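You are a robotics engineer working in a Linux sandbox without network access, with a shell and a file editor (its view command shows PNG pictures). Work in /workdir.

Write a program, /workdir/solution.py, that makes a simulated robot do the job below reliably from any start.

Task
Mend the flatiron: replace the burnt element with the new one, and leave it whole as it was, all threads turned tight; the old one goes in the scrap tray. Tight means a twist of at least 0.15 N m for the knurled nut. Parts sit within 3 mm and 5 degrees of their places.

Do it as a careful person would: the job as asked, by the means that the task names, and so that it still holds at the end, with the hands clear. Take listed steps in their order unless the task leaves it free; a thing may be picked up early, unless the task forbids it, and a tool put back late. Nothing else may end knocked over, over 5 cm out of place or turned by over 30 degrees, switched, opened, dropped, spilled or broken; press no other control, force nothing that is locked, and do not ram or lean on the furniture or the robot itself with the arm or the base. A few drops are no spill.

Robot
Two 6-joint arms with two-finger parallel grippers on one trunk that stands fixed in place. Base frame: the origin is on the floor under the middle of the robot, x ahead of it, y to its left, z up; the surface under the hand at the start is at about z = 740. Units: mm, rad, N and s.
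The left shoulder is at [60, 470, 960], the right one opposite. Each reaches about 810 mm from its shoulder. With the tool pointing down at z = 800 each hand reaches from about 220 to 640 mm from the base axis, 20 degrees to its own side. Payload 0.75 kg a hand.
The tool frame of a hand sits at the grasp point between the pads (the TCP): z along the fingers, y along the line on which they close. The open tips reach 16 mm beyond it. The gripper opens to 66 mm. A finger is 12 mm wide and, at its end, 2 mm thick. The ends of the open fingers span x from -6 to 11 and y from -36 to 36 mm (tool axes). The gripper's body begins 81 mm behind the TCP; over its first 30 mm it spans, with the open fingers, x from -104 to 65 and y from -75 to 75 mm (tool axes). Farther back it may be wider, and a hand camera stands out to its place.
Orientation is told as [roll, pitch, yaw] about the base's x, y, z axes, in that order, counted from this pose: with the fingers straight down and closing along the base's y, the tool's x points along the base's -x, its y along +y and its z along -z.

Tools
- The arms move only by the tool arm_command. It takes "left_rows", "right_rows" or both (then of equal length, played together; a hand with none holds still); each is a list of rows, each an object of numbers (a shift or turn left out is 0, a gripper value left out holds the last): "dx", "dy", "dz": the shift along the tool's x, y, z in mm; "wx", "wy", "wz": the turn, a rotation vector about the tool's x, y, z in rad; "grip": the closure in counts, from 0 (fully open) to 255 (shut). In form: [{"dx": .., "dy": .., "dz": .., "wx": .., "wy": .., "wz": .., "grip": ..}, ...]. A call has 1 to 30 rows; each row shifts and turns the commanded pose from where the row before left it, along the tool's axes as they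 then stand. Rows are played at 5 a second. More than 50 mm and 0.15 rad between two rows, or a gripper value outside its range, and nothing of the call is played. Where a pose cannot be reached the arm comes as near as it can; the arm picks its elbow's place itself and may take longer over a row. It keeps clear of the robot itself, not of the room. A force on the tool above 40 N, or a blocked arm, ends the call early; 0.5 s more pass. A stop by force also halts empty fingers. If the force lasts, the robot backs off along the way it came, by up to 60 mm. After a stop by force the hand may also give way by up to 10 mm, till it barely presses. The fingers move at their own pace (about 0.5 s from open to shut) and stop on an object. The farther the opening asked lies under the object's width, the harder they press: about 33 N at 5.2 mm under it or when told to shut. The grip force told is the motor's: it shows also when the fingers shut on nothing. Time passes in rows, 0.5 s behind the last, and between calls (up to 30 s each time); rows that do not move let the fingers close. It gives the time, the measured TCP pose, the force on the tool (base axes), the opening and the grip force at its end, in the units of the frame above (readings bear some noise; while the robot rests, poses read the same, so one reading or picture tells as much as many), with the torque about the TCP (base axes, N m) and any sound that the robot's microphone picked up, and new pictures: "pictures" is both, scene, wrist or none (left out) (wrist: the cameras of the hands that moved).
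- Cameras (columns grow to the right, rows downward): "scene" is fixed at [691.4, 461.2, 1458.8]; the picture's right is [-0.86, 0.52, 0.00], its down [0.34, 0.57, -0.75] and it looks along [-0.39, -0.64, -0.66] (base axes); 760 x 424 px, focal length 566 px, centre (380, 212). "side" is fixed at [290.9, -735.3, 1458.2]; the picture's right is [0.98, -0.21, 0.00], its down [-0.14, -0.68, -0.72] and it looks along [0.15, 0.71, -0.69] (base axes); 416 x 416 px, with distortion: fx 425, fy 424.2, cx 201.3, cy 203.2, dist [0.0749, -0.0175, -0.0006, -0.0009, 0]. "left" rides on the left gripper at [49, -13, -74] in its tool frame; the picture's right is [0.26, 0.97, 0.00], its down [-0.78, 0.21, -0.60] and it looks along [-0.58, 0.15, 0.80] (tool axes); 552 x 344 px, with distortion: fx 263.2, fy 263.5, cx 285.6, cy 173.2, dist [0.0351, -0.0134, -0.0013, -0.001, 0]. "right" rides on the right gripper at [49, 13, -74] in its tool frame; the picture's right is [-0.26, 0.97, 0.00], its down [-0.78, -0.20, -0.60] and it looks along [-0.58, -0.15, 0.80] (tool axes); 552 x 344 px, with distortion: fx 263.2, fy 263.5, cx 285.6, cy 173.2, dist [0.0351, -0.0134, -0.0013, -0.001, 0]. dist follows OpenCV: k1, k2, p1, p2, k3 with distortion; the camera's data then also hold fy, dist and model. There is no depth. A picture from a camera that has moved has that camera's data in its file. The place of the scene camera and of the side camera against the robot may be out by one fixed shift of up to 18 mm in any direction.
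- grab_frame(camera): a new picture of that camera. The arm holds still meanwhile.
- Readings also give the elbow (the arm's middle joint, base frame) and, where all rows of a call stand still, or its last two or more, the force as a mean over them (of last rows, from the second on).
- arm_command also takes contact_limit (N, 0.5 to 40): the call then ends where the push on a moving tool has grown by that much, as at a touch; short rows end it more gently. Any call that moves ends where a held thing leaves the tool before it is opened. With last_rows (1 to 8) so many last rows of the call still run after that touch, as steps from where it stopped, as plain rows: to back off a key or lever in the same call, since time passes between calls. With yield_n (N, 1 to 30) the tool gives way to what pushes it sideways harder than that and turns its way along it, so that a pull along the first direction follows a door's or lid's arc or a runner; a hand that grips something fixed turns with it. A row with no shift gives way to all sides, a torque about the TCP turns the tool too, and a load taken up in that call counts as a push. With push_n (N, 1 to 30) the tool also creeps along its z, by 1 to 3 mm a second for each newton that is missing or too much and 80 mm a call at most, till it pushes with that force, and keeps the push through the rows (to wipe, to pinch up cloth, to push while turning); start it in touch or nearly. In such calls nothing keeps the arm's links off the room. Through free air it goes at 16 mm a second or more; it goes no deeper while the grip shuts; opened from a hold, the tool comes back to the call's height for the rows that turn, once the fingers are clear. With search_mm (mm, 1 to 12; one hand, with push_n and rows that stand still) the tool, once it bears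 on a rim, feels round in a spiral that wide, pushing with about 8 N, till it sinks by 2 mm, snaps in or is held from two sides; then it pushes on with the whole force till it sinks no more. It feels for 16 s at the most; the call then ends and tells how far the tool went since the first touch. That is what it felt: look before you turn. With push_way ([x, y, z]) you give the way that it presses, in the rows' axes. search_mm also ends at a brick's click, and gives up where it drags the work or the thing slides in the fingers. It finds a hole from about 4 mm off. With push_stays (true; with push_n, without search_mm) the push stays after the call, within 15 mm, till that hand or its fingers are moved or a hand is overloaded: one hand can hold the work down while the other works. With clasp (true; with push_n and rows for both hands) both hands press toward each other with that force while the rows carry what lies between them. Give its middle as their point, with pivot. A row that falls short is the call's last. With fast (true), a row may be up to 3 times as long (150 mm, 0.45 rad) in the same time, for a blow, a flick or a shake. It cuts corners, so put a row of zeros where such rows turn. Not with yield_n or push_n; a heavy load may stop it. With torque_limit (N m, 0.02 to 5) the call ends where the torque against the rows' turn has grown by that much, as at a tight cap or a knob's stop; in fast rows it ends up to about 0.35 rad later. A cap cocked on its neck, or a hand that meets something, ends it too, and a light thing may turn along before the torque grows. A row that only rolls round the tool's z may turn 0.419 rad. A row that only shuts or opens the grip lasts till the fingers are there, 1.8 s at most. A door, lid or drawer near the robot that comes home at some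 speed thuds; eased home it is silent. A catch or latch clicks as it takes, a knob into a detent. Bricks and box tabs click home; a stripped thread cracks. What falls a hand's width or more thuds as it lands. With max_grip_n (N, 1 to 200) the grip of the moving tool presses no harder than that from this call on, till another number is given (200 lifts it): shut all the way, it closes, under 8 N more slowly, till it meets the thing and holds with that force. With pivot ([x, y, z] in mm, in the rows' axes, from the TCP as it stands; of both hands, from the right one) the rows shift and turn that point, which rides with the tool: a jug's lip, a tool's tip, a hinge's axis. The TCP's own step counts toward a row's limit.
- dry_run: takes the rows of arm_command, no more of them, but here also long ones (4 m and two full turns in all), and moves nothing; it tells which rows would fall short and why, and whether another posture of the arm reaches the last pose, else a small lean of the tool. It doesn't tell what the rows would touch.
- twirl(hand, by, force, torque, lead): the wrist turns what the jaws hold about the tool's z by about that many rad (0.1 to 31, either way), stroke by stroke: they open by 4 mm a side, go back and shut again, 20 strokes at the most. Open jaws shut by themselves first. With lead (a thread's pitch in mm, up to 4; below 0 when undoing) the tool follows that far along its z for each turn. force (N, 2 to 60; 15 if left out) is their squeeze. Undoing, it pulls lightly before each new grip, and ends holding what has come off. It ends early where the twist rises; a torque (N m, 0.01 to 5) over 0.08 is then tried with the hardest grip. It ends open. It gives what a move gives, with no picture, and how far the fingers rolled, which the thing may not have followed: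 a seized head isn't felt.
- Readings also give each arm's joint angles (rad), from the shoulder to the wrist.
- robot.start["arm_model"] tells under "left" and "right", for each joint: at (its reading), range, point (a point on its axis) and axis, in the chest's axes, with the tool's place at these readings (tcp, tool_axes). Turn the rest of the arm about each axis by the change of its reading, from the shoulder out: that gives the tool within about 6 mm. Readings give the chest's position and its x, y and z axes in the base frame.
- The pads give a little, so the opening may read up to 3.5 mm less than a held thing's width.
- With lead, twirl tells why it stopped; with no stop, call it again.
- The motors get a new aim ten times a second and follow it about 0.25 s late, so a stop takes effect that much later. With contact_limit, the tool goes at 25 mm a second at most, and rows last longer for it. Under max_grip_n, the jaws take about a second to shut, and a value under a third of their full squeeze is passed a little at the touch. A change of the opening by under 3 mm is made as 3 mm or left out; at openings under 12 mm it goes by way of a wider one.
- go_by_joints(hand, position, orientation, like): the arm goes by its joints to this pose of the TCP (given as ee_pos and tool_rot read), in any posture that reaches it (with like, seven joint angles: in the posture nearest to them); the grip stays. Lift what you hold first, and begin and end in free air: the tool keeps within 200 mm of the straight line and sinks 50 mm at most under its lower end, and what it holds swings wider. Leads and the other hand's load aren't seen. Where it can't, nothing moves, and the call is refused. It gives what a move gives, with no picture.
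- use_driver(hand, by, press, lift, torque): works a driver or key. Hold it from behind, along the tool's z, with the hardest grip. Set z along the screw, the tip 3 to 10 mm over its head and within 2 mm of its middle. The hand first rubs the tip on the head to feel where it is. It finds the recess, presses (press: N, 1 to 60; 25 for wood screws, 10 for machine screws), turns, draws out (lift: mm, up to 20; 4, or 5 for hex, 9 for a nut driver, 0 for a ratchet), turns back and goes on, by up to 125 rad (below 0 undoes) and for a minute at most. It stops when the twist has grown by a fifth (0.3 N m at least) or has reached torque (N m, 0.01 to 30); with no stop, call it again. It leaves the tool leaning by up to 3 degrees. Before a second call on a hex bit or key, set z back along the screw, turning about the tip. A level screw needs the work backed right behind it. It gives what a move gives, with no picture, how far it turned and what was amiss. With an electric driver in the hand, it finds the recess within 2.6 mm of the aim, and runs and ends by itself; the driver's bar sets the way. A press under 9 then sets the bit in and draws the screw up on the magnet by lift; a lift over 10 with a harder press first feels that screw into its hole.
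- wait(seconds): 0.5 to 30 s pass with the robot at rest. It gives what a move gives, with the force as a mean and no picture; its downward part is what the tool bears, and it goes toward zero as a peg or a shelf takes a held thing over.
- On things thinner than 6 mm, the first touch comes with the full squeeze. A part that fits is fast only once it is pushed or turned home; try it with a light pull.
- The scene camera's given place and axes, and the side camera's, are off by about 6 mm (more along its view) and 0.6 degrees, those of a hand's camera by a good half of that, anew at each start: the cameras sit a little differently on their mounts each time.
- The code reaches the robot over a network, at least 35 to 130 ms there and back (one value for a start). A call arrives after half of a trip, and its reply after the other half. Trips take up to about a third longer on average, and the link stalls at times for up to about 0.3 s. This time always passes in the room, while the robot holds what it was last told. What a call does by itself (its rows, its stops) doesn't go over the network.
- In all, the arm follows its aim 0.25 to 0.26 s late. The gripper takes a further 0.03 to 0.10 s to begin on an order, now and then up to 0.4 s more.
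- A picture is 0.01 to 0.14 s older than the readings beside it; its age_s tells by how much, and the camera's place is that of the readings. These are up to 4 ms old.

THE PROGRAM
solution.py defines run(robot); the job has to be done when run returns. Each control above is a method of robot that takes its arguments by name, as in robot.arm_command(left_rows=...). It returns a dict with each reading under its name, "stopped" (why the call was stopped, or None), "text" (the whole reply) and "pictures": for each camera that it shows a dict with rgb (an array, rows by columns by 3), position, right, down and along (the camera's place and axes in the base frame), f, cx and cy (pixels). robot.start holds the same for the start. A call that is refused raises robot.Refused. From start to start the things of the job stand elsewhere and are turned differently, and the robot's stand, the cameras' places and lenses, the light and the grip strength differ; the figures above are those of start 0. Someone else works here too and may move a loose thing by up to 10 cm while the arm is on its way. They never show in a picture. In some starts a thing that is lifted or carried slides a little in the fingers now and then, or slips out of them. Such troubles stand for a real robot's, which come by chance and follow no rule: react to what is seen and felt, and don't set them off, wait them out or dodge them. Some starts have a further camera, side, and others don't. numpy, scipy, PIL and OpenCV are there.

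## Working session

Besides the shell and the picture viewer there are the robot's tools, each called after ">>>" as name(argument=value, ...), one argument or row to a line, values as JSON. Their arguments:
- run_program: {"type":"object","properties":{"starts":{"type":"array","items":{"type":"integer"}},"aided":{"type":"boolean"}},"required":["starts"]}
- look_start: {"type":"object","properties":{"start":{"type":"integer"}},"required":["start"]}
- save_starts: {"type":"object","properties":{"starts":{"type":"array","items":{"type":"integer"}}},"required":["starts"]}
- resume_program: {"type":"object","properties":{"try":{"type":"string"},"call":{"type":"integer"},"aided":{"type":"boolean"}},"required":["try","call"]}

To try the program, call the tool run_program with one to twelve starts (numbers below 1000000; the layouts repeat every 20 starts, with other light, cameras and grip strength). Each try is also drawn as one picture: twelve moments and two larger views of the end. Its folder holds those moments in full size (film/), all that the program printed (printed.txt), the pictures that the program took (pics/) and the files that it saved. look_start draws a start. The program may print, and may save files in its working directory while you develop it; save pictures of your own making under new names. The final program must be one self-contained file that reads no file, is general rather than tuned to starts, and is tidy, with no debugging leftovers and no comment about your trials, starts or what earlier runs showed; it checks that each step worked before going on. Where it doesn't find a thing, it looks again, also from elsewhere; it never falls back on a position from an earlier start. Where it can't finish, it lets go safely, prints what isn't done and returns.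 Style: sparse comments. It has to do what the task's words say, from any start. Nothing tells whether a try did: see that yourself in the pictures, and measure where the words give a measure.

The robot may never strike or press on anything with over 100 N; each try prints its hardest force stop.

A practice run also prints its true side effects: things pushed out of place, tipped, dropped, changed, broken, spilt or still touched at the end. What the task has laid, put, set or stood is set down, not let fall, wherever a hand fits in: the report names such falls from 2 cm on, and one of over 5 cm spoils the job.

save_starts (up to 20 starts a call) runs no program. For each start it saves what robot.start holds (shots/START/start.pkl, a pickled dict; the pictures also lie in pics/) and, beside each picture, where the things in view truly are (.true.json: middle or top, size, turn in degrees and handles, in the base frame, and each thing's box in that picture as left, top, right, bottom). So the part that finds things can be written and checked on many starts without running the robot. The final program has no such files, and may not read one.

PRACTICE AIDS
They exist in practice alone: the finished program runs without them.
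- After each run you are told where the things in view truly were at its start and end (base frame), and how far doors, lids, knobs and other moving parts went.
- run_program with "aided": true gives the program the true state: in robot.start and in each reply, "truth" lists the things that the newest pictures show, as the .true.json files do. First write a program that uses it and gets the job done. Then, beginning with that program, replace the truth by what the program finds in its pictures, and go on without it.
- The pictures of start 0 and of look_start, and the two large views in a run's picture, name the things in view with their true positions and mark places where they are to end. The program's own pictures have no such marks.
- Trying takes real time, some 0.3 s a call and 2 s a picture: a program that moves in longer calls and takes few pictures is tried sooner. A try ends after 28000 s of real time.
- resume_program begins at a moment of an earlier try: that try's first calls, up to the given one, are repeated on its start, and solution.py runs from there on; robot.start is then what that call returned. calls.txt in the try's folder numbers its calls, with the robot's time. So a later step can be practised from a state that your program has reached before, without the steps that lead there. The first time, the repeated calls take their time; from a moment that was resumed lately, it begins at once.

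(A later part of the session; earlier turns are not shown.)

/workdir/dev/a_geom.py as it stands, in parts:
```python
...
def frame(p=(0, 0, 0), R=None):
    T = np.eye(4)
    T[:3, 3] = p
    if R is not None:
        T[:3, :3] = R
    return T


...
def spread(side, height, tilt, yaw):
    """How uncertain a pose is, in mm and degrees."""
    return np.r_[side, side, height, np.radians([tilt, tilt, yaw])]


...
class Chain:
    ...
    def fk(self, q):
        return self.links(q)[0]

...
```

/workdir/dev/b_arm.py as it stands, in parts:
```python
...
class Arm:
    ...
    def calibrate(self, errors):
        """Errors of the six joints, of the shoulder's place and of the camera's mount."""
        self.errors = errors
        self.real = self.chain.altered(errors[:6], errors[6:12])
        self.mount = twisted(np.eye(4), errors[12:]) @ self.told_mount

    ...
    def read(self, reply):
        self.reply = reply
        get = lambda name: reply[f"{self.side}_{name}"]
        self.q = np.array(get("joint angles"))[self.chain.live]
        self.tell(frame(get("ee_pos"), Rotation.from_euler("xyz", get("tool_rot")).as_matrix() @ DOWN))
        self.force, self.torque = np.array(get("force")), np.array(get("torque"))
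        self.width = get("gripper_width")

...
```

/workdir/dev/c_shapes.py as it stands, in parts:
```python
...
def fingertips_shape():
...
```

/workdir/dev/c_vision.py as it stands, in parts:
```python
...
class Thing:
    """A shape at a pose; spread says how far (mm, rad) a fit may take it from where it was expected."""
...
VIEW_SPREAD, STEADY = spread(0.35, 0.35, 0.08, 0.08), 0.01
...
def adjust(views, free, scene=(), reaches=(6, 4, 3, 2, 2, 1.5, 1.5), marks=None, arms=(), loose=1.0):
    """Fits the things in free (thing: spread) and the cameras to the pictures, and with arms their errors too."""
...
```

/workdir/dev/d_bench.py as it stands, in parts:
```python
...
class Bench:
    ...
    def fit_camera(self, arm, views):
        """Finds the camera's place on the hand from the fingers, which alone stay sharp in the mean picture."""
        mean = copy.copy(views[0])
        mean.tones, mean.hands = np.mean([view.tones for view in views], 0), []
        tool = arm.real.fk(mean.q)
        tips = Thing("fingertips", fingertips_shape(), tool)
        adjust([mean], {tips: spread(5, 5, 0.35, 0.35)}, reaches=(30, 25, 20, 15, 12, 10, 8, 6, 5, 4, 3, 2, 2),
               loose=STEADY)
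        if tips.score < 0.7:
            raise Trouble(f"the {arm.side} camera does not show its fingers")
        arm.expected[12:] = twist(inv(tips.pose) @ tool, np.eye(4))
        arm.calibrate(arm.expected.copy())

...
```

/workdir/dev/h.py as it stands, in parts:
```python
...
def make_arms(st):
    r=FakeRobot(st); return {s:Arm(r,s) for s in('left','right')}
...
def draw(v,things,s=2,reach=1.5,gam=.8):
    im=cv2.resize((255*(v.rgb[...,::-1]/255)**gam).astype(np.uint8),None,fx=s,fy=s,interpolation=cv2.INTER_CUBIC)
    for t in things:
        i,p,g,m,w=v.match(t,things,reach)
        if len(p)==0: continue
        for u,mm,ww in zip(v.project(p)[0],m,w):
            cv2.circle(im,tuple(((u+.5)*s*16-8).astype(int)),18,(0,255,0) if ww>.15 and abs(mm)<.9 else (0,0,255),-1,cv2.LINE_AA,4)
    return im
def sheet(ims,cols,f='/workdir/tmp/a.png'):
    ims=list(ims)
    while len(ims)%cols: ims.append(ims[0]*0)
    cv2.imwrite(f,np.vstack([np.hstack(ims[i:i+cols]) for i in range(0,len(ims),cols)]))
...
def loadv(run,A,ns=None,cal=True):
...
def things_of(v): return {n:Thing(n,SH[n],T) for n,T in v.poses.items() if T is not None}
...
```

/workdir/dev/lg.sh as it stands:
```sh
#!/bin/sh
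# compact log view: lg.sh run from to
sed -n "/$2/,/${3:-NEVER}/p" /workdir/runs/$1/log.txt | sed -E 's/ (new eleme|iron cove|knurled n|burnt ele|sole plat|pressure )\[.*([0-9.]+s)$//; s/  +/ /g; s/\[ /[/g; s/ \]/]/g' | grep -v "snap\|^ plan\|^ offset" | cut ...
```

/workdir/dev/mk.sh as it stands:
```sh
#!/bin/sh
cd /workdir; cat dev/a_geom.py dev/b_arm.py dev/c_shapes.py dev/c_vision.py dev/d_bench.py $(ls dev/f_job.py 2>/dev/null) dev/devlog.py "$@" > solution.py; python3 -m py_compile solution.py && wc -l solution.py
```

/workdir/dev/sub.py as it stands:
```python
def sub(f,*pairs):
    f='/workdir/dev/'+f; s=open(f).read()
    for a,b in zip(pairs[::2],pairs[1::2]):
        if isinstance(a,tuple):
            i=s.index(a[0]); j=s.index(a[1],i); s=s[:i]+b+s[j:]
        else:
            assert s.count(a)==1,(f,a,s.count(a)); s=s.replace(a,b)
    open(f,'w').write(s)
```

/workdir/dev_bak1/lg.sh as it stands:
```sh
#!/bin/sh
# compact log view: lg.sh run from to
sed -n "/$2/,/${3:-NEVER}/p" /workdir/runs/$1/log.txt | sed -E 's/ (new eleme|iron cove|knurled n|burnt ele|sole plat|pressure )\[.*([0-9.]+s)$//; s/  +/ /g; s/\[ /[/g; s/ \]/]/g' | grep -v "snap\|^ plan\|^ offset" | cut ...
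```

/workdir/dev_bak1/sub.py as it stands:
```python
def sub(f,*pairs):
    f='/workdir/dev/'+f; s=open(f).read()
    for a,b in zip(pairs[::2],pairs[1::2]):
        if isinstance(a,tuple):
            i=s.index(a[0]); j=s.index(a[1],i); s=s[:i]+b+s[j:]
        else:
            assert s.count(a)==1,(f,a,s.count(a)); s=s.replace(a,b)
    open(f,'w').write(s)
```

```bash
cd /workdir && python3 - <<'E'
exec(open('dev/sub.py').read())
sub('d_bench.py',
('        tips = Thing("fingertips"','        if tips.score < 0.7'),
'''        trials = [Thing("fingertips", fingertips_shape(), tool @ frame(d))
                  for d in itertools.product((0, -6, 6), repeat=3)]
        for trial in trials:
            adjust([mean], {trial: spread(5, 5, 0.35, 0.35)}, reaches=(30, 25, 20, 15, 12, 10, 8, 6, 5, 4, 3, 2, 2),
                   loose=STEADY)
        tips = max(trials, key=lambda trial: trial.score)
''')
E
grep -n "step 3" -A90 runs/027_start243/log.txt | sed -E 's/ (new eleme|iron cove|knurled n|burnt ele|sole plat|pressure )\[.*([0-9.]+s)$//; s/  +/ /g; s/\[ /[/g; s/ \]/]/g' | grep -v snap | sed -n '28,100p' | cut -c1-190
```

```text
279-#154 2185s t=459.9 4r l p [359.6 -36. 881.4] e [0.5 -0. -3.7] [0. 0.2 -0.] F [0.6 -1. -6.4] T [-0.11 -0.09 0.02] w 18.5 32.9 
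280-#155 2188s t=461.3 4r l p [357.9 -37. 895.9] e [-1.3 -1. -3.4] [0.1 0.1 -0.1] F [0.5 -1.1 -6.2] T [-0.15 -0.06 -0.02] w 18.5 33.1 
282- refit [156] True cover 0.95/63 [1.14 -1.05 62.59 0.97 0.39 -0.01]
283- lift 15.8s
284-#157 2193s t=462.8 2r l p [356.5 -37.9 906.5] e [-1.3 -1.1 -3.9] [0. 0. -0.] F [0.7 -0.9 -5.5] T [-0.15 -0.1 -0.01] w 18.5 33.2 
285-#158 2199s t=465.8 12r l p [494.7 128.2 912.9] e [1.7 2.9 2.5] [-0.3 -0.1 0.3] F [-4.8 4.1 -3.2] T [-0.05 -0.14 0.02] w 18.5 33.2 
286-#159 2203s t=467.2 4r l p [492.8 124.6 870.9] e [-0.1 -0.7 1.3] [-0.1 -0.2 0.2] F [0.5 -1.1 -0.8] T [0.03 0.15 -0.03] w 18.5 33.0 
288- refit [160] True cover 0.62/63 [-161.48 130.81 37.95 0.18 0.15 0.19]
289-#161 2207s t=468.6 2r l p [493. 124.6 843.9] e [0.1 -0.9 0.5] [0.1 -0.1 -0.3] F [1.1 -0.7 -0.5] T [0.11 0.07 -0.01] w 18.5 32.6 
290-#162 2212s t=470.2 5r l p [493.3 124.7 833.1] e [0.3 -0.9 2.7] [0.1 -0.2 0.1] F [0.3 -0.3 1.3] T [0.32 0.05 0.02] w 18.5 33.2 
291-#163 2215s t=471.2 1r l p [493.5 124.2 833.1] e [0.5 -1.4 2.7] [-0.1 -0.2 0.1] F [1.2 -1.2 1.8] T [0.13 0.08 -0.01] w 41.6 0.0 
292-#164 2217s t=472.8 5r l p [493.1 130.4 876.8] e [-1.4 -0.4 -0.8] [0.1 0.2 -0.2] F [0.6 -1. -2.6] T [-0.08 -0.04 0.02] w 41.6 0.1 
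293- release 5.1s
294- set_down 27.5s
295-==== checkpoint 3 at call 164, 2217s
296-==== step 4 take off the pressure plate
297- plan pressure plate 0.57 right [180. 20. -0.] [464. -97. 756. -139.] 0.2s
298- plan pressure plate 0.57 right [180. 20. -0.] [464. -97. 756. -139.] 0.2s
299-#165 2219s t=474.2 2r l p [493.1 129.9 886.1] e [0.1 -0.5 0.5] [-0.1 0. -0.2] F [1. -0.8 -2.2] T [-0.14 -0.06 0.03] w 41.6 0.1 
300-#166 2225s t=478.4 18r l p [329.2 419.9 992.1] e [-0.8 -0.1 2.1] [0. -0.3 -0.1] F [4.2 -1. -0.2] T [-0.08 -0.13 0.03] w 41.6 0.0 
301-#167 2229s t=481.6 13r r p [311.2 -40.5 905.8] e [2.1 0.5 3.7] [0.4 -0.2 0.4] F [-2.4 -5. -1.] T [0.11 -0.1 -0.02] w 32.6 0.1 
302-#168 2230s t=482.6 1r r p [311.2 -40.3 906.1] e [2.1 0.7 4.] [0.2 -0.1 -0.1] F [-2.6 -4.3 -0.8] T [0.08 -0.04 -0.01] w 66.1 0.1 
304-#170 2235s t=485.9 13r r p [348.7 -82.5 899.5] e [-0.5 0.2 -2.6] [0. 0.1 -0.3] F [4.2 5.2 -1.2] T [-0.05 0.07 0.01] w 66.1 0.1 
306- search pressure plate [169, 171] True [359.61 -31.04 764.74 0.05 -0.07 -90.87] 0.86 moved [0. 1.5 -1.3] 1.2s
307- offset pressure plate [1.54 -1.21] 0.0s
308- plan pressure plate 0.57 right [180. 20. -0.] [464. -97. 756. -139.] 0.2s
309- plan pressure plate 0.57 right [180. 20. -0.] [464. -97. 756. -139.] 0.2s
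310- plan pressure plate 0.57 right [180. 20. -0.] [464. -97. 756. -139.] 0.2s
311-#172 2243s t=489.5 5r r p [359.7 -51.5 883.3] e [0.5 -1.4 -2.3] [-0.2 -0.3 0.1] F [3.2 4.3 -1.3] T [-0.1 0.05 0.03] w 66.1 0.0 
312-#173 2245s t=490.6 3r r p [357.7 -52.1 832.9] e [-1.6 -2. -0.] [0. -0. -0.] F [1.8 -0.1 1.9] T [-0.11 0.08 0.06] w 66.1 0.0 
313-#174 2246s t=491.6 1r r p [357.5 -52.1 832.5] e [-1.8 -2. -0.5] [-0. -0.1 0.3] F [-0.9 -1.4 0.3] T [0. -0.08 -0.05] w 32.0 0.2 
315- refit [175] True pressure plate 0.80/122 [0.18 0.28 11.96 0.03 -0.09 0.25]
316-#176 2249s t=492.7 2r r p [357.8 -47.1 812.8] e [-1.9 -3.3 -2.3] [-0.5 0.2 -0.1] F [-2.6 -3.3 0.9] T [-0.11 0.06 0.11] w 32.0 0.1 
317-#177 2250s t=493.7 2r r p [359. -42.5 814.3] e [-0.7 1.3 -0.8] [0.3 0.2 0.5] F [-2.8 -3.5 1.2] T [0.03 -0.17 0.] w 32.0 0.0 
318-#178 2252s t=494.6 2r r p [359.7 -43.5 816.8] e [-0.1 0.3 1.7] [0.2 0. -0.] F [3.9 4.8 -1.9] T [-0.09 0.13 0.03] w 32.0 0.0 
319-#179 2254s t=496.0 4r r p [359.6 -35.7 796.8] e [-0.3 1.3 0.5] [-0.1 0.1 0.1] F [-1.6 -2.9 2.2] T [-0.06 0.12 0.05] w 32.0 0.2 
320-#180 2255s t=497.0 2r r p [360.3 -35.3 789.2] e [0.4 -0.4 -1.4] [-0.2 0.2 0.] F [-2.1 -2.4 2.4] T [-0.12 0.06 0.08] w 32.0 0.1 
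321-#181 2257s t=497.9 2r r p [360. -35.3 789.3] e [0.2 -0.4 -1.3] [-0.3 0.1 -0.1] F [2.2 1.8 -2.7] T [-0.03 0.07 0.02] w 32.0 0.0 
322-#182 2258s t=499.0 2r r p [361.2 -33.7 791.] e [1.4 1.2 0.3] [0.3 -0.4 -0.2] F [3.8 4.6 -1.4] T [-0.06 0.03 0.05] w 32.0 0.1 
323- approach 20.2s
324-#183 2263s t=500.0 1r r p [360.3 -33.6 791.2] e [0.5 1.3 0.5] [0.3 -0.3 -0.2] F [3. 2.3 -0.2] T [0.12 -0.01 0.] w 11.7 32.7 
325- clasp 4.7s
326-#184 2270s t=501.1 3r r p [360.4 -33. 803.8] e [0. 0.6 -1.1] [-0. -0.1 -0.1] F [0.3 -0.6 -9.1] T [0.06 -0.09 -0.07] w 11.7 32.8 
327-#185 2276s t=502.9 3r r p [366.1 -27.6 830.1] e [5.7 6.1 11.4] [1.3 -1.1 -0.1] F [1.1 0.1 0.2] T [-0.04 0. 0.03] w 0.0 25.4 stopped in row 3 (right hand): the held thing left the tool; t
328-#186 2277s t=503.8 1r r p [366. -27.5 830.2] e [5.6 6.2 11.5] [1.3 -1.1 0.1] F [-0.4 -1. -0.6] T [0. -0.03 0.01] w 32.0 0.0 
329-#187 2280s t=505.4 5r r p [368.7 -40.7 878.2] e [4. 3.4 6.2] [0.9 -0.9 -0.7] F [2.9 3.5 -1.7] T [0.12 -0.08 -0.06] w 32.0 0.1 
330- release 3.6s
331- recover 3.6s
332- plan pressure plate 0.57 right [180. 20. -0.] [464. -97. 756. -139.] 0.3s
333- plan pressure plate 0.57 right [180. 20. -0.] [464. -97. 756. -139.] 0.3s
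334-#188 2283s t=507.0 2r r p [370.8 -38.6 889.7] e [2.1 2. 4.1] [0.3 -0.3 -0.3] F [0.2 0.5 -3.1] T [0.13 -0.08 -0.1] w 32.0 0.0 
335-#189 2287s t=510.4 14r r p [317.9 -33.4 905.4] e [1.7 -0.5 3.4] [0.1 -0.5 0.2] F [-2.8 -4.6 -0.7] T [0.06 -0.11 0.] w 32.0 0.1 
336-#190 2288s t=511.3 1r r p [317.5 -32.9 905.7] e [1.3 -0. 3.7] [-0. -0.3 0.1] F [-2.7 -5.5 0.] T [0.08 -0.06 -0.02] w 66.1 0.1 
338-#192 2293s t=514.6 13r r p [360.5 -73.2 905.4] e [4.4 1.4 3.3] [0.7 -0.5 -0.8] F [4.1 4.2 -0.6] T [-0.09 0.04 -0.01] w 66.1 0.0 
```

```bash
cd /workdir && grep -n "step 4" -A90 runs/027_start245/log.txt | sed -E 's/  +/ /g; s/\[ /[/g; s/ \]/]/g' | grep -v "snap\|^[0-9]*- File\|raise\|return" | cut -c1-200 | head -60
```

```text
303:==== step 4 take off the pressure plate
304- plan pressure plate 5.92 right [180. 36. -0.] [525. -239. 753. -180.] 1.1s
305- plan pressure plate 5.92 right [180. 36. -0.] [525. -239. 753. -180.] 0.7s
306-#171 2377s t=500.0 2r l p [584.6 224.8 880.3] e [0.4 -0.3 0.9] [-0.2 -0.1 0.1] F [0.3 -0.1 -2.9] T [-0.05 -0.1 0.1] w 41.6 0.1 
307-#172 2383s t=504.1 17r l p [328.2 419.6 987.9] e [-1.8 -0.4 -2.1] [-0.1 -0. 0.1] F [3.2 -1.2 0.9] T [-0.09 -0.14 -0.02] w 41.6 0.0 
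308-#173 2388s t=507.5 13r r p [398.3 -24.5 897.3] e [-0.4 -3.7 0.7] [-0. -0.2 0.3] F [-6.2 -7.5 -1.1] T [0.12 -0.06 0.05] w 31.5 0.1 
309-#174 2390s t=509.3 1r r p [398.4 -24.3 897.3] e [-0.3 -3.5 0.7] [0.1 -0.2 0.3] F [2.4 1.6 -0.5] T [-0.08 0.06 -0.01] w 65.5 0.1 
311-#176 2394s t=512.7 13r r p [434.4 -75.2 897.8] e [2.1 -1.1 1.1] [0.1 0.1 0.] F [5.4 7.6 -0.6] T [-0.04 0.01 -0.02] w 65.5 0.1 
313- search pressure plate [175, 177] True [453.9 -21.97 760.21 -0.26 0. -89.89] 0.91 moved [-0.6 1. -1.4] 1.4s
314- offset pressure plate [1.38 -1.4] 0.0s
315- plan pressure plate 6.03 right [180. 36. -0.] [525. -239. 753. -180.] 0.6s
316- plan pressure plate 6.03 right [180. 36. -0.] [525. -239. 753. -180.] 0.7s
317- plan pressure plate 6.03 right [180. 36. -0.] [525. -239. 753. -180.] 0.7s
318-#178 2406s t=518.0 8r r p [451.8 -55.6 873.4] e [-2.5 -1.1 -6.] [-0.7 0.7 0.2] F [1. 1.3 1.9] T [-0.1 0.07 0.11] w 65.5 0.1 
319-#179 2407s t=519.2 3r r p [453.5 -54.1 817.4] e [-0.7 0.4 -4.7] [-0.3 0.3 0.] F [-0.1 0.9 2.] T [-0.06 0.08 0.1] w 65.5 0.0 
320-#180 2409s t=520.2 1r r p [453.7 -54.1 817.7] e [-0.5 0.4 -4.5] [-0.2 0.2 0.2] F [0. 1.6 1.7] T [-0.03 0.09 0.02] w 31.5 0.0 
322- refit [181] True pressure plate 0.80/121 [0. 0.05 11.7 -0.28 -0.01 0.19] new eleme[460,206,773]-90/0 pressure [460,-35,774]-90/0 iron cove[592,184,794]-89/0 knurled n[389,-107,760]-126/0 knurled 
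323-#182 2412s t=521.4 2r r p [455. -40.5 807.5] e [0.8 2.8 1.] [0.2 -0.3 -0.2] F [-3.5 -4.1 1.4] T [-0.06 0.05 0.09] w 31.5 0.0 
324-#183 2413s t=522.5 2r r p [452.4 -42.6 806.2] e [-1.8 0.7 -0.3] [-0.2 0.1 0.2] F [5.5 2.9 -2.5] T [0.08 -0.08 -0.11] w 31.5 0.1 
325-#184 2415s t=523.5 2r r p [454.5 -42.6 809.] e [0.3 0.7 2.5] [-0.1 -0.2 0.3] F [-0.2 0. -1.9] T [0.03 -0.11 -0.09] w 31.5 0.1 
326-#185 2417s t=524.9 4r r p [453.3 -32.7 789.8] e [-0.8 -1.2 -0.5] [0.1 -0. 0.2] F [-4.5 -2.9 1.4] T [-0.07 0.1 0.09] w 31.5 0.0 
327-#186 2419s t=525.9 2r r p [454.2 -28.6 784.7] e [0.2 -0.6 -0.8] [0.1 -0. 0.2] F [-3.9 -4. 2.] T [-0.05 0.08 0.11] w 31.5 0.0 
328- approach 20.4s
329-#187 2425s t=526.9 1r r p [454.4 -28.4 784.8] e [0.4 -0.4 -0.7] [0.1 -0. 0.1] F [-3.6 -3.6 2.7] T [-0.18 0.23 0.21] w 11.5 33.0 
330- clasp 6.2s
331-#188 2439s t=529.1 8r r p [453.6 -28.9 796.] e [-0.8 -0.5 -2.5] [-0.5 0.6 -0.2] F [2.8 3.2 -8.9] T [-0.02 -0.09 -0.12] w 11.5 33.1 
332-#189 2444s t=530.6 4r r p [454.5 -28.3 811.1] e [0.1 0.1 -1.2] [-0.2 0.3 -0.1] F [4.8 3.4 -8.5] T [0.02 -0.11 -0.08] w 11.5 33.3 
333-#190 2447s t=531.8 3r r p [453.1 -29. 822.4] e [-1.3 -0.6 -3.6] [-0.3 0.6 -0.3] F [2.2 1.7 -8.9] T [-0.05 -0.12 -0.1] w 11.5 33.0 
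334-#191 2451s t=533.2 4r r p [455. -26.9 838.5] e [0.6 1.5 -1.2] [0.1 0.4 0.] F [0.5 0.1 -7.2] T [0.01 -0.06 -0.1] w 11.5 32.7 
336- refit [192] True pressure plate 0.69/69 [-3.43 0.88 65.76 -1.05 -0.5 0.08] new eleme[460,206,773]-90/0 pressure [460,-33,828]-90/0 iron cove[592,184,794]-89/0 knurled n[389,-107,760]-126/0 knurle
337- lift 27.3s
338-#193 2455s t=534.6 2r r p [456.5 -25.4 849.8] e [1.7 1.1 -0.] [-0. -0.1 -0.1] F [1.6 1.4 -9.] T [0.02 -0.07 -0.1] w 11.5 33.2 
339-#194 2462s t=537.7 12r r p [487. -130.6 850.7] e [1.2 1.8 0.8] [0.4 0.2 0.1] F [1.4 0.5 -8.1] T [0.09 -0.07 0.03] w 11.5 33.4 
340-#195 2467s t=540.1 9r r p [522.1 -237.7 854.] e [5.2 0.6 4.1] [0.8 -0.7 -0.3] F [5.2 2.4 -7.2] T [0.12 0.05 0.02] w 11.5 32.9 
341-#196 2470s t=541.6 4r r p [517.1 -237. 812.9] e [0.1 1.2 -0.3] [0.2 0.3 -0.5] F [0.1 0. -2.2] T [-0.04 0.08 -0.09] w 11.5 33.0 
343- refit [197] False pressure plate 0.36/76 [215.62 70.09 40.04 -0.32 -0.26 -90.45] new eleme[460,206,773]-90/0 pressure [518,-240,796]180/2 iron cove[592,184,794]-89/0 knurled n[389,-107,760]-126/0
344-#198 2476s t=543.3 2r r p [517.7 -236.2 826.4] e [0.7 0.8 1.4] [-0.1 -0.2 -0.2] F [0.5 0.1 -8.3] T [0.08 0.03 0.11] w 11.5 32.4 
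345-#199 2479s t=545.5 8r r p [549. -136.7 827.9] e [0.4 1.6 2.9] [0.4 -0.2 0.2] F [-6.5 -4.4 -4.4] T [0.07 -0.07 0.04] w 11.5 33.1 
346-#200 2486s t=548.6 12r r p [580.1 -39.3 828.8] e [-0.2 0.3 3.8] [0.1 -0.6 0.3] F [-10.4 -6.6 -3.2] T [-0.04 -0.07 -0.06] w 11.5 32.3 
347-#201 2490s t=550.1 3r r p [580.8 -39. 795.7] e [0.5 0.6 1.5] [-0.2 -0.4 0.2] F [-11. -6.1 -2.5] T [-0.03 0. -0.04] w 11.5 32.4 
348-#202 2500s t=552.4 8r r p [585.3 -38.6 779.3] e [5. 1. 9.1] [0.9 0.5 -1.4] F [5.6 1.9 3.] T [-0.1 0.46 0.15] w 12.2 33.4 
349-#203 2503s t=553.4 1r r p [584.8 -37.9 778.] e [4.5 1.7 7.9] [0.6 -0.6 -0.5] F [3.2 1. 0.5] T [0.02 0.1 0.05] w 32.2 0.1 
350-#204 2506s t=555.1 5r r p [577.6 -69.8 810.1] e [-1.6 -0.7 0.1] [-0.2 0.2 0.1] F [9.9 4.9 -2.3] T [-0.04 0.05 0.04] w 32.2 0.0 
351- release 6.5s
352- recover 34.9s
353- plan pressure plate inf None None None 0.1s
354- plan pressure plate inf None None None 0.2s
355-#205 2510s t=556.9 3r r p [576.6 -71.8 876.2] e [-1.1 -2. -3.3] [-0.7 0.4 0.3] F [0.7 0.7 -2.7] T [0.01 -0.09 -0.11] w 32.2 0.0 
356-#206 2513s t=559.3 9r r p [532.7 -47.1 875.2] e [-1.6 -1.7 -4.3] [-0.5 0.3 -0.2] F [-8.4 -6.1 -1.] T [0.12 -0.08 -0.02] w 32.2 0.0 
357-#207 2517s t=562.0 10r r p [488.9 -21. 877.6] e [-2.1 0. -1.9] [-0.1 0.1 0.2] F [-6.4 -8.6 -0.1] T [0.09 -0.06 0.05] w 32.2 0.1 
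358-#208 2520s t=563.9 1r r p [488.6 -21.3 877.5] e [-2.4 -0.3 -2.] [-0.1 0.2 0.2] F [-3.4 -4.7 -1.1] T [0.07 -0.09 0.03] w 66.1 0.0 
360-#210 2526s t=567.5 14r r p [549.7 -107.5 877.4] e [-0.5 -0.3 -2.] [-0.1 0.6 -0.1] F [-7.3 -5.5 -1.2] T [0.05 -0.13 -0.05] w 66.1 0.1 
362- search pressure plate [209, 211] True [586.98 -30.09 747.77 -0.5 -0.16 -91.65] 0.82 moved [-2.1 -2.7 -8.3] 1.3s
363- offset pressure plate [136.02 -11.93] 0.0s
364- plan pressure plate inf None None None 0.1s
365- plan pressure plate inf None None None 0.1s
366- plan pressure plate inf None None None 0.1s
367- plan pressure plate inf None None None 0.1s
368- plan pressure plate inf None None None 0.1s
369- plan pressure plate inf None None None 0.1s
```

```bash
cd /workdir && W=170 dev/lg.sh 027_start243 "^#192" | head -30; grep "plan\|offset" runs/027_start243/log.txt | tail -12; echo; W=170 dev/lg.sh 027_start247 "step 4" | head -12;  grep "plan " runs/027_start247/log.txt | cut -c1-100 | awk '{print $2,$3,$4,$5,$6,$7,$8,$9,$10,$11,$12,$13,$14,$15}' | tail -22
cat > tmp/f3.py <<'E'
exec(open('/workdir/dev/h.py').read())
A=make_arms(245); V=loadv('027_start245',A,(192,197)); 
ims=[]
for v in V:
    S=things_of(v); t=S['pressure plate']; ims+=[draw(v,[t],s=1.5)]
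    ims+=[cv2.resize(v.rgb[...,::-1],None,fx=1.5,fy=1.5)]
sheet(ims,2)
E
python3 tmp/f3.py
```

```text
#192 2293s t=514.6 13r r p [360.5 -73.2 905.4] e [4.4 1.4 3.3] [0.7 -0.5 -0.8] F [4.1 4.2 -0.6] T [-0.09 0.04 -0.01] w 66.1 0.0 
 search pressure plate [191, 193] False [366.66 -24.56 803.68 1.14 1.24 -90.67] 0.8 moved [0. 0. 0.] 1.3s
#194 2301s t=519.4 14r r p [277.8 -28.6 975.6] e [-0.4 -0.6 2.8] [0.1 -0.3 0.3] F [0.5 1.2 -2.1] T [0.17 -0.04 0.] w 66.1 0.1 
#196 2306s t=521.7 8r r p [300.9 -82.5 971.9] e [-0.4 1.7 -0.9] [0.3 0. -0.5] F [3.7 6. -0.9] T [-0.12 0.11 0.] w 66.1 0.1 
#198 2310s t=524.2 9r r p [355.1 -113.4 973.] e [0. -1. 0.2] [-0.3 0.2 0.1] F [-3.9 -3.1 -0.6] T [0.09 -0.11 -0.02] w 66.1 0.0 
#200 2315s t=527.5 13r r p [327.5 -417.1 987.3] e [-2.5 2.9 -2.7] [1. 0.2 -0.1] F [3.7 0.5 0.8] T [0.02 -0.15 -0.03] w 66.1 0.0 
#201 2320s t=530.7 13r l p [350.9 67.8 966.8] e [-2.7 -0.5 -3.5] [0.5 0.3 -0.6] F [-4.7 4.8 -1.6] T [-0.15 -0.04 0.] w 41.6 0.2 
#202 2321s t=531.7 1r l p [350.9 67.8 966.8] e [-2.7 -0.5 -3.5] [0.5 0.3 -0.6] F [-2.7 3.7 -1.3] T [-0.03 0.05 -0.03] w 65.5 0.0 
#204 2325s t=534.2 9r l p [296.9 37.9 968.6] e [0. -0.1 -1.7] [0.2 0.2 -0.1] F [2.3 -1.8 -1.] T [-0.18 -0.05 0.01] w 65.5 0.1 
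#206 2329s t=536.6 9r l p [272.6 -22.4 965.1] e [-0.4 -0.8 -5.2] [0.3 0.2 -0.2] F [-3.3 8.1 -3.3] T [-0.12 -0.04 -0.02] w 65.5 0.0 
 search pressure plate [199, 203, 205, 207] True [360.95 -30.98 764.57 1.02 0.29 -90.48] 0.86 moved [-5.7 -6.4 -39.1] 30.4s
Traceback (most recent call last):
 File "solution.py", line 1695, in play
 say('==== step',k,text); J.persist(step); checkpoint(J,str(k))
 ~~~~~~~~~^^^^^^
 File "solution.py", line 1595, in persist
 return step()
 File "solution.py", line 1565, in park
 self.transfer(part, partial(self.places, part), self.set_down)
 ~~~~~~~~~~~~~^^^^^^^^^^^^^^^^^^^^^^^^^^^^^^^^^^^^^^^^^^^^^^^^^
 File "solution.py", line 1434, in transfer
 raise Trouble(f"neither arm can handle the {thing.name} where it lies")
<run_path>.Trouble: neither arm can handle the pressure plate where it lies

  plan pressure plate 0.57 right [180.  20.  -0.] [ 464.  -97.  756. -139.] 0.2s
  plan pressure plate 0.57 right [180.  20.  -0.] [ 464.  -97.  756. -139.] 0.2s
  offset pressure plate [ 1.54 -1.21] 0.0s
  plan pressure plate 0.57 right [180.  20.  -0.] [ 464.  -97.  756. -139.] 0.2s
  plan pressure plate 0.57 right [180.  20.  -0.] [ 464.  -97.  756. -139.] 0.2s
  plan pressure plate 0.57 right [180.  20.  -0.] [ 464.  -97.  756. -139.] 0.2s
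  plan pressure plate 0.57 right [180.  20.  -0.] [ 464.  -97.  756. -139.] 0.3s
  plan pressure plate 0.57 right [180.  20.  -0.] [ 464.  -97.  756. -139.] 0.3s
  offset pressure plate [1.27 0.27] 0.0s
  plan pressure plate inf None None None 0.4s
  plan pressure plate inf None None None 0.4s
  plan pressure plate inf None None None 0.4s

==== step 4 take off the pressure plate
#161 2039s t=498.4 2r l p [486.9 179.7 883.] e [-0.2 0.3 -0.3] [0. 0.1 -0.1] F [0.7 -0.6 -2.4] T [-0.08 -0.08 0.01] w 41.7 0.1 
#162 2043s t=501.6 13r l p [303.2 32. 895.1] e [-1.4 -0.2 -1.5] [0.1 0.2 -0.] F [-3.7 4.9 -1.2] T [-0.09 -0.08 0.02] w 41.7 0.1 
#163 2044s t=502.6 1r l p [303.1 32.1 895.5] e [-1.5 -0.1 -1.1] [0.1 0.2 -0.] F [-2.1 5.4 -0.6] T [-0.1 -0.07 -0.02] w 65.5 0.0 
#165 2049s t=506.1 14r l p [341.5 73.9 894.4] e [-1.8 0.4 -2.2] [0.3 0. -0.] F [4.2 -5.7 -0.6] T [0.05 0.05 -0.01] w 65.5 0.1 
 search pressure plate [164, 166] True [354.44 25.29 762.46 0.2 0.04 -90.07] 0.84 moved [0.3 0.9 -2.] 1.3s
Traceback (most recent call last):
 File "solution.py", line 1695, in play
 say('==== step',k,text); J.persist(step); checkpoint(J,str(k))
 ~~~~~~~~~^^^^^^
 File "solution.py", line 1595, in persist
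 return step()
pressure plate 2.09 right [180. 32. -0.] [ 460. -38. 753. -139.] 2.6s 
pressure plate inf None None None 2.0s       
pressure plate 1.6 right [180. 36. -0.] [ 426. -191. 757. 180.] 2.3s 
burnt element 0.14 left [180. 4. 180.] [485. 16. 753. -90.] 1.8s  
burnt element 0.36 left [-180. 12. -150.] [ 472. -14. 753. -116.] 11.2s 
burnt element 0.32 right [180. 12. -0.] [ 460. -38. 753. -139.] 9.1s 
burnt element 0.83 right [180. 28. -15.] [ 426. -191. 757. 180.] 10.2s 
pressure plate 0.53 left [180. 20. 180.] [485. 256. 753. -90.] 1.9s  
pressure plate inf None None None 2.8s       
pressure plate 1.6 right [180. 36. -0.] [ 426. -191. 757. 180.] 3.0s 
burnt element 0.25 right [180. 8. -15.] [ 406. -191. 757. -0.] 6.8s 
burnt element 0.22 right [180. 8. -0.] [ 426. -191. 757. 180.] 5.7s 
cover inf None None None 0.3s        
cover 0.06 left [180. 0. 180.] [485. 187. 753. -90.] 0.0s   
cover inf None None None 0.5s        
cover 0.06 left [180. 0. 180.] [485. 187. 753. -90.] 0.1s   
cover 0.06 left [180. 0. 180.] [485. 187. 753. -90.] 0.1s   
pressure plate inf None None None 0.4s       
pressure plate inf None None None 0.3s       
pressure plate inf None None None 0.4s       
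pressure plate inf None None None 0.4s       
pressure plate inf None None None 0.3s       
```

View /workdir/tmp/a.png

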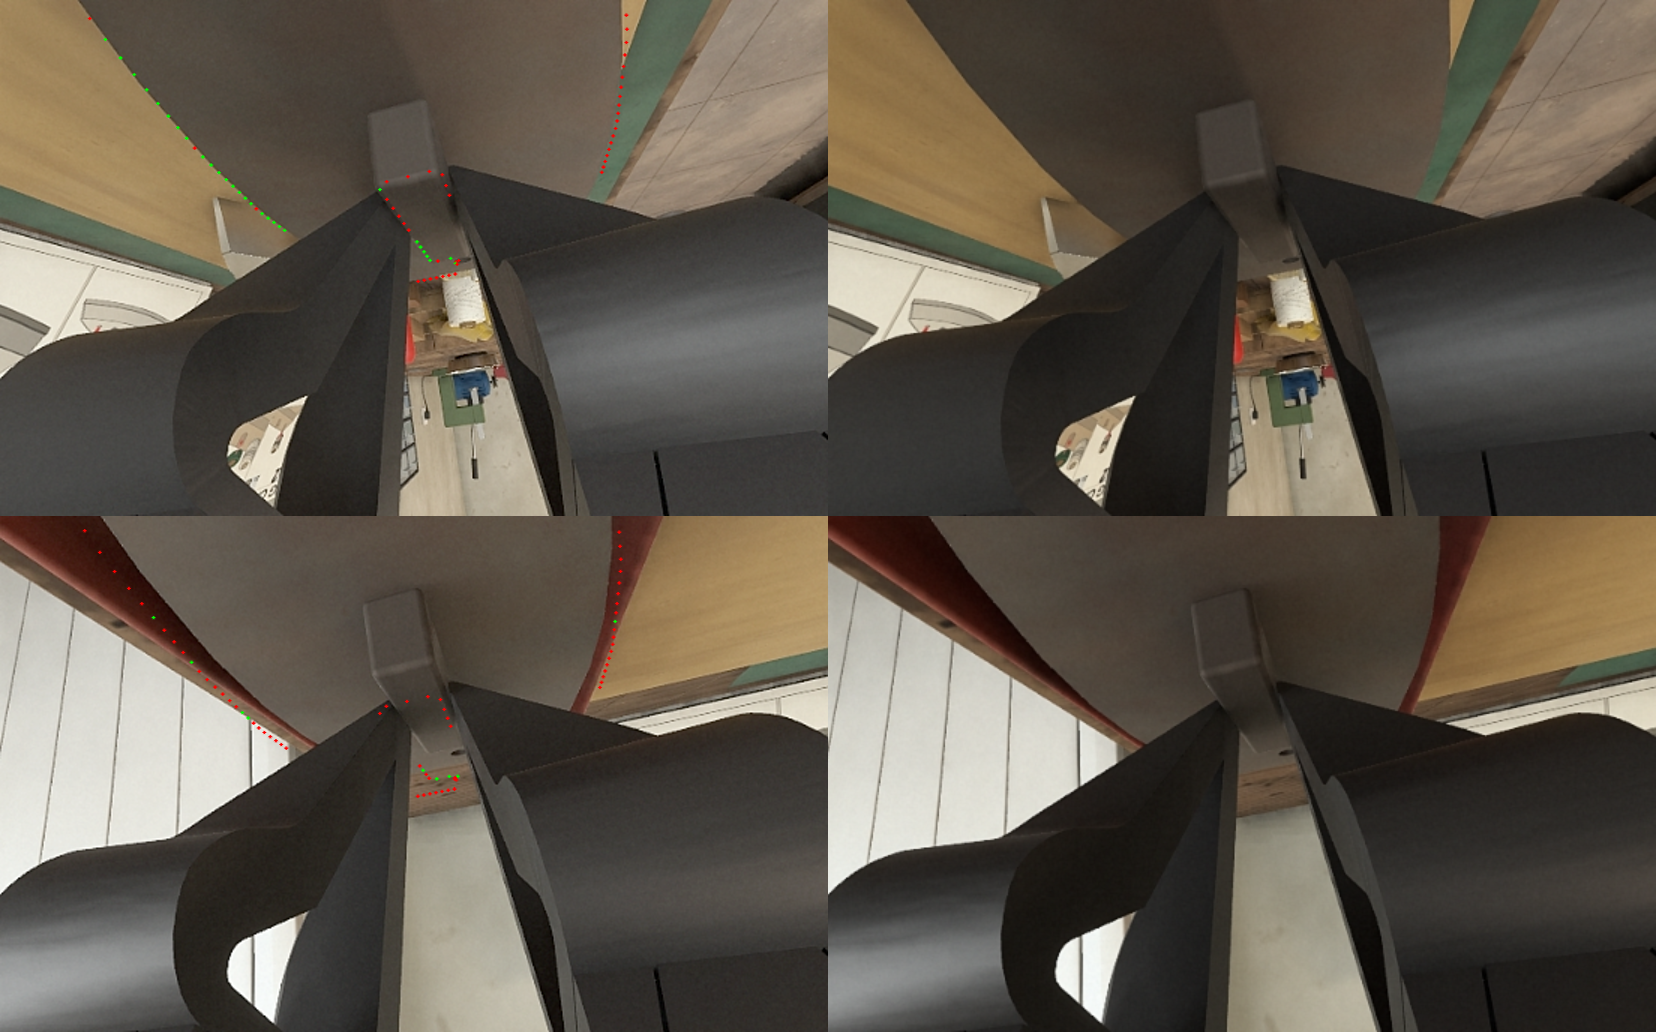

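```bash
cd /workdir && cat > tmp/f4.py <<'E'
exec(open('/workdir/dev/h.py').read())
import glob
NM={'cover':'iron cover','front nut':'knurled nut','rear nut':'knurled nut'}
for run in sorted(glob.glob('runs/02[567]_*')):
    st=int(run.split('start')[1]); A=make_arms(st); prev={}; out=[]
    for f in sorted(glob.glob(run+'/v/*.pkl'))[17:]:
        d=pickle.load(open(f,'rb')); n=int(f[-8:-4])
        for s,a in A.items():
            q,w,load,hold=d['hands'][s]
            if not load: prev.pop(s,None); continue
            e,x,m=d['cal'][s]; a.told_mount,a.expected=m,x; a.calibrate(e); T=a.real.fk(q)
            c=[x for x in d['truth'] or [] if x['name']==NM.get(load,load)]
            if not c: continue
            c=min(c,key=lambda x:np.linalg.norm(x['centre']-T[:3,3])); P=T@hold
            o=np.r_[c['centre'][2]-T[2,3],c.get('tilt',0)]
            if s in prev and prev[s][0]==load and (abs(o[0]-prev[s][1][0])>2.5 or abs(o[1]-prev[s][1][1])>2.5): out.append(f'#{n} {load[:6]} dz {o[0]-prev[s][1][0]:.1f} tilt {prev[s][1][1]:.0f}>{o[1]:.0f}')
            prev[s]=(load,o)
    print(run[5:],'; '.join(out))
E
python3 tmp/f4.py; W=175 dev/lg.sh 027_start240 "step 3" "step 4" | tail -52 | head -30
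```

```text
025_start200 #147 rear n dz 0.3 tilt 1>4
025_start203 #112 front  dz 0.3 tilt 0>4; #359 cover dz 1.3 tilt 4>0; #419 front  dz -0.7 tilt 0>5; #503 rear n dz 1.1 tilt 1>4
025_start205 
025_start207 #450 cover dz 1.1 tilt 4>1
025_start212 #86 front  dz 0.9 tilt 0>5
025_start215 
026_start200 
026_start205 #83 front  dz -0.5 tilt 0>5
026_start207 #92 front  dz 0.6 tilt 0>4
026_start209 #197 cover dz 0.0 tilt 4>1
026_start212 
026_start215 #172 rear n dz 1.1 tilt 1>4
026_start221 #464 rear n dz 1.0 tilt 0>5
026_start224 #498 rear n dz 0.1 tilt 0>5
026_start226 #158 cover dz -4.7 tilt 0>0
026_start234 #84 front  dz -0.9 tilt 0>5
027_start226 #355 cover dz -6.5 tilt 0>1; #411 front  dz 0.3 tilt 0>4; #492 rear n dz 0.5 tilt 2>7
027_start240 #359 cover dz -43.9 tilt 0>0; #362 cover dz 4.7 tilt 0>0; #365 cover dz -67.1 tilt 0>0; #372 cover dz -18.6 tilt 0>0; #380 cover dz 108.1 tilt 0>0; #545 burnt  dz -1.7 tilt 0>3; #574 front  dz -3.3 tilt 1>1
027_start242 #125 rear n dz 0.6 tilt 1>4
027_start243 #128 rear n dz -0.5 tilt 0>4
027_start245 #138 rear n dz 0.8 tilt 1>4; #197 pressu dz -6.2 tilt 0>2
027_start247 #84 front  dz 0.1 tilt 0>4
027_start249 #389 burnt  dz -2.7 tilt 3>1; #427 front  dz 1.4 tilt 1>4; #515 rear n dz 0.1 tilt 0>4
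027_start252 
027_start254 
027_start255 #257 burnt  dz -3.2 tilt 0>3; #555 rear n dz 0.6 tilt 1>6
027_start256 #84 front  dz 0.7 tilt 0>5; #416 front  dz -0.4 tilt 0>5
027_start259 #90 front  dz 0.1 tilt 0>5; #271 new el dz -6.4 tilt 0>8; #289 new el dz 5.6 tilt 8>1; #419 burnt  dz -2.5 tilt 3>0; #448 front  dz 0.4 tilt 0>5; #549 rear n dz -0.4 tilt 0>11
==== step 3 take off the cover
#151 2393s t=470.8 3r r p [404.6 15. 885.6] e [-0.1 -0.1 2.1] [0.3 -0.3 0.1] F [5.1 6.6 -0.8] T [0.1 -0.09 -0.01] w 31.6 0.1 
#152 2399s t=474.5 15r r p [314.2 -119.7 897.7] e [-0.4 -1.4 0.9] [-0.3 0.2 -0.1] F [3.1 4.8 -0.2] T [-0.1 0.04 0.03] w 31.6 0.1 
#153 2400s t=475.5 1r r p [314.2 -120.3 897.6] e [-0.4 -2. 0.8] [-0.3 0.2 -0.2] F [3.3 5.4 -0.2] T [-0.06 0.07 -0.02] w 65.5 0.0 
#155 2407s t=479.2 14r r p [345. -163.5 897.2] e [-0.1 0.2 0.3] [0.1 -0.3 0.1] F [4. 4.5 -0.6] T [-0.04 0.13 -0.02] w 65.5 0.0 
 search cover [154, 156] True [361.66 -120.39 762.56 -0.16 0.04 -89.09] 0.83 moved [-1.4 -1.7 -0.3] 2.0s
#157 2414s t=482.7 3r r p [361.7 -117.9 882.9] e [-0.3 1.3 -2.6] [-0.1 -0.4 -0.] F [-3.2 -4.2 -0.1] T [0.1 -0.09 0.01] w 65.5 0.1 
#158 2416s t=483.7 1r r p [361.8 -117.8 883.1] e [-0.2 1.5 -2.4] [-0.1 -0.3 0.3] F [-3.9 -2.7 -0.2] T [0.04 -0.12 0.02] w 41.5 0.0 
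 refit [159] True cover 0.90/123 [-1.07 0.09 10.31 -0.14 0.06 0.17]
#160 2418s t=485.1 2r r p [361.5 -119.3 864.7] e [-0.4 -1.1 -2.1] [-0.3 0.3 0.2] F [1.3 0.2 1.4] T [-0.11 0.04 0.01] w 41.5 0.0 
#161 2420s t=486.1 2r r p [361.6 -118.4 865.5] e [-0.3 -0.2 -1.4] [0. 0.1 -0.1] F [2.3 3.1 -2.5] T [0.02 -0.08 0.03] w 41.5 0.0 
#162 2422s t=487.6 4r r p [362.3 -118. 845.5] e [0.4 0.2 -1.4] [0. 0.2 -0.5] F [1.7 0.6 1.6] T [-0.08 0.05 -0.01] w 41.5 0.0 
#163 2423s t=488.7 2r r p [362. -118.4 840.6] e [0.1 -0.2 -0.3] [0. 0.2 0.4] F [0.5 0.9 1.6] T [-0.07 0.08 0.02] w 41.5 0.1 
 approach 13.3s
#164 2430s t=489.7 1r r p [362. -118.5 840.4] e [0.1 -0.3 -0.5] [0. 0.2 0.4] F [-1.7 -0.4 2.9] T [-0.08 0.02 -0.05] w 18.6 32.7 
 clasp 6.9s
#165 2443s t=491.2 3r r p [362.4 -117.1 854.7] e [0.4 1.4 0.1] [-0.2 0.1 -0.1] F [-2.3 0. -7.5] T [0.03 0.03 -0.04] w 18.6 33.4 
#166 2455s t=492.5 3r r p [362.6 -117.2 869.6] e [0.6 1.3 0.8] [-0. 0.3 -0.2] F [-0.9 -2. -6.7] T [-0.04 0. 0.] w 18.6 32.8 
#167 2463s t=493.7 3r r p [364. -116.6 885.] e [2. 1.9 1.8] [0.2 0.1 -0.] F [0.1 0.5 -5.8] T [0.17 -0.05 0.] w 18.6 33.0 
#168 2466s t=495.0 3r r p [364.9 -115.2 899.6] e [2.9 3.3 2.2] [0.2 0. 0.] F [0.5 1.9 -5.3] T [0.09 -0.04 -0.03] w 18.6 33.3 
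 refit [169] True cover 0.96/69 [-3.42 3.27 68.37 -0.11 -0.01 -0.15]
 lift 37.2s
#170 2470s t=496.6 2r r p [366.9 -112.9 909.3] e [1.9 2.1 1.6] [0.1 -0.2 0.1] F [0.4 1.1 -5.8] T [0.11 -0.04 -0.02] w 18.6 32.9 
#171 2475s t=498.9 8r r p [495.5 -129.3 909.1] e [3.2 -1.3 1.4] [0.1 -0.5 -0.1] F [-7. -6. -2.9] T [0.07 -0.08 -0.04] w 18.6 33.1 
#172 2478s t=500.3 4r r p [495.3 -129.4 868.3] e [3. -1.3 1.4] [0.2 -0.3 -0.2] F [2.1 0.7 -0.9] T [-0.14 0.05 0.02] w 18.6 32.7 
 refit [173] True cover 0.70/70 [12.37 133.59 37.02 0.32 0.62 -0.31]
#174 2482s t=501.9 2r r p [493.8 -126.5 842.] e [1.3 1.2 1.1] [0.1 -0.1 0.2] F [0.9 0.7 -0.6] T [-0.05 0.16 0.01] w 18.6 33.7 
#175 2484s t=503.1 2r r p [492.4 -127.4 838.9] e [-0. 0.3 -2.] [-0. 0.1 -0.3] F [8.2 6. -4.4] T [-0.13 0.04 -0.01] w 18.6 33.3 
#176 2490s t=504.6 4r r p [493.3 -127.6 830.5] e [0.8 0. 2.5] [-0. -0.2 0.1] F [0.7 1.1 1.] T [-0.03 0.2 -0.01] w 18.6 32.9 
#177 2495s t=505.8 1r r p [493. -127.2 830.5] e [0.5 0.4 2.6] [0.1 -0.1 0.2] F [1.1 0.3 0.7] T [-0.09 0.02 0.02] w 41.5 0.0 
```

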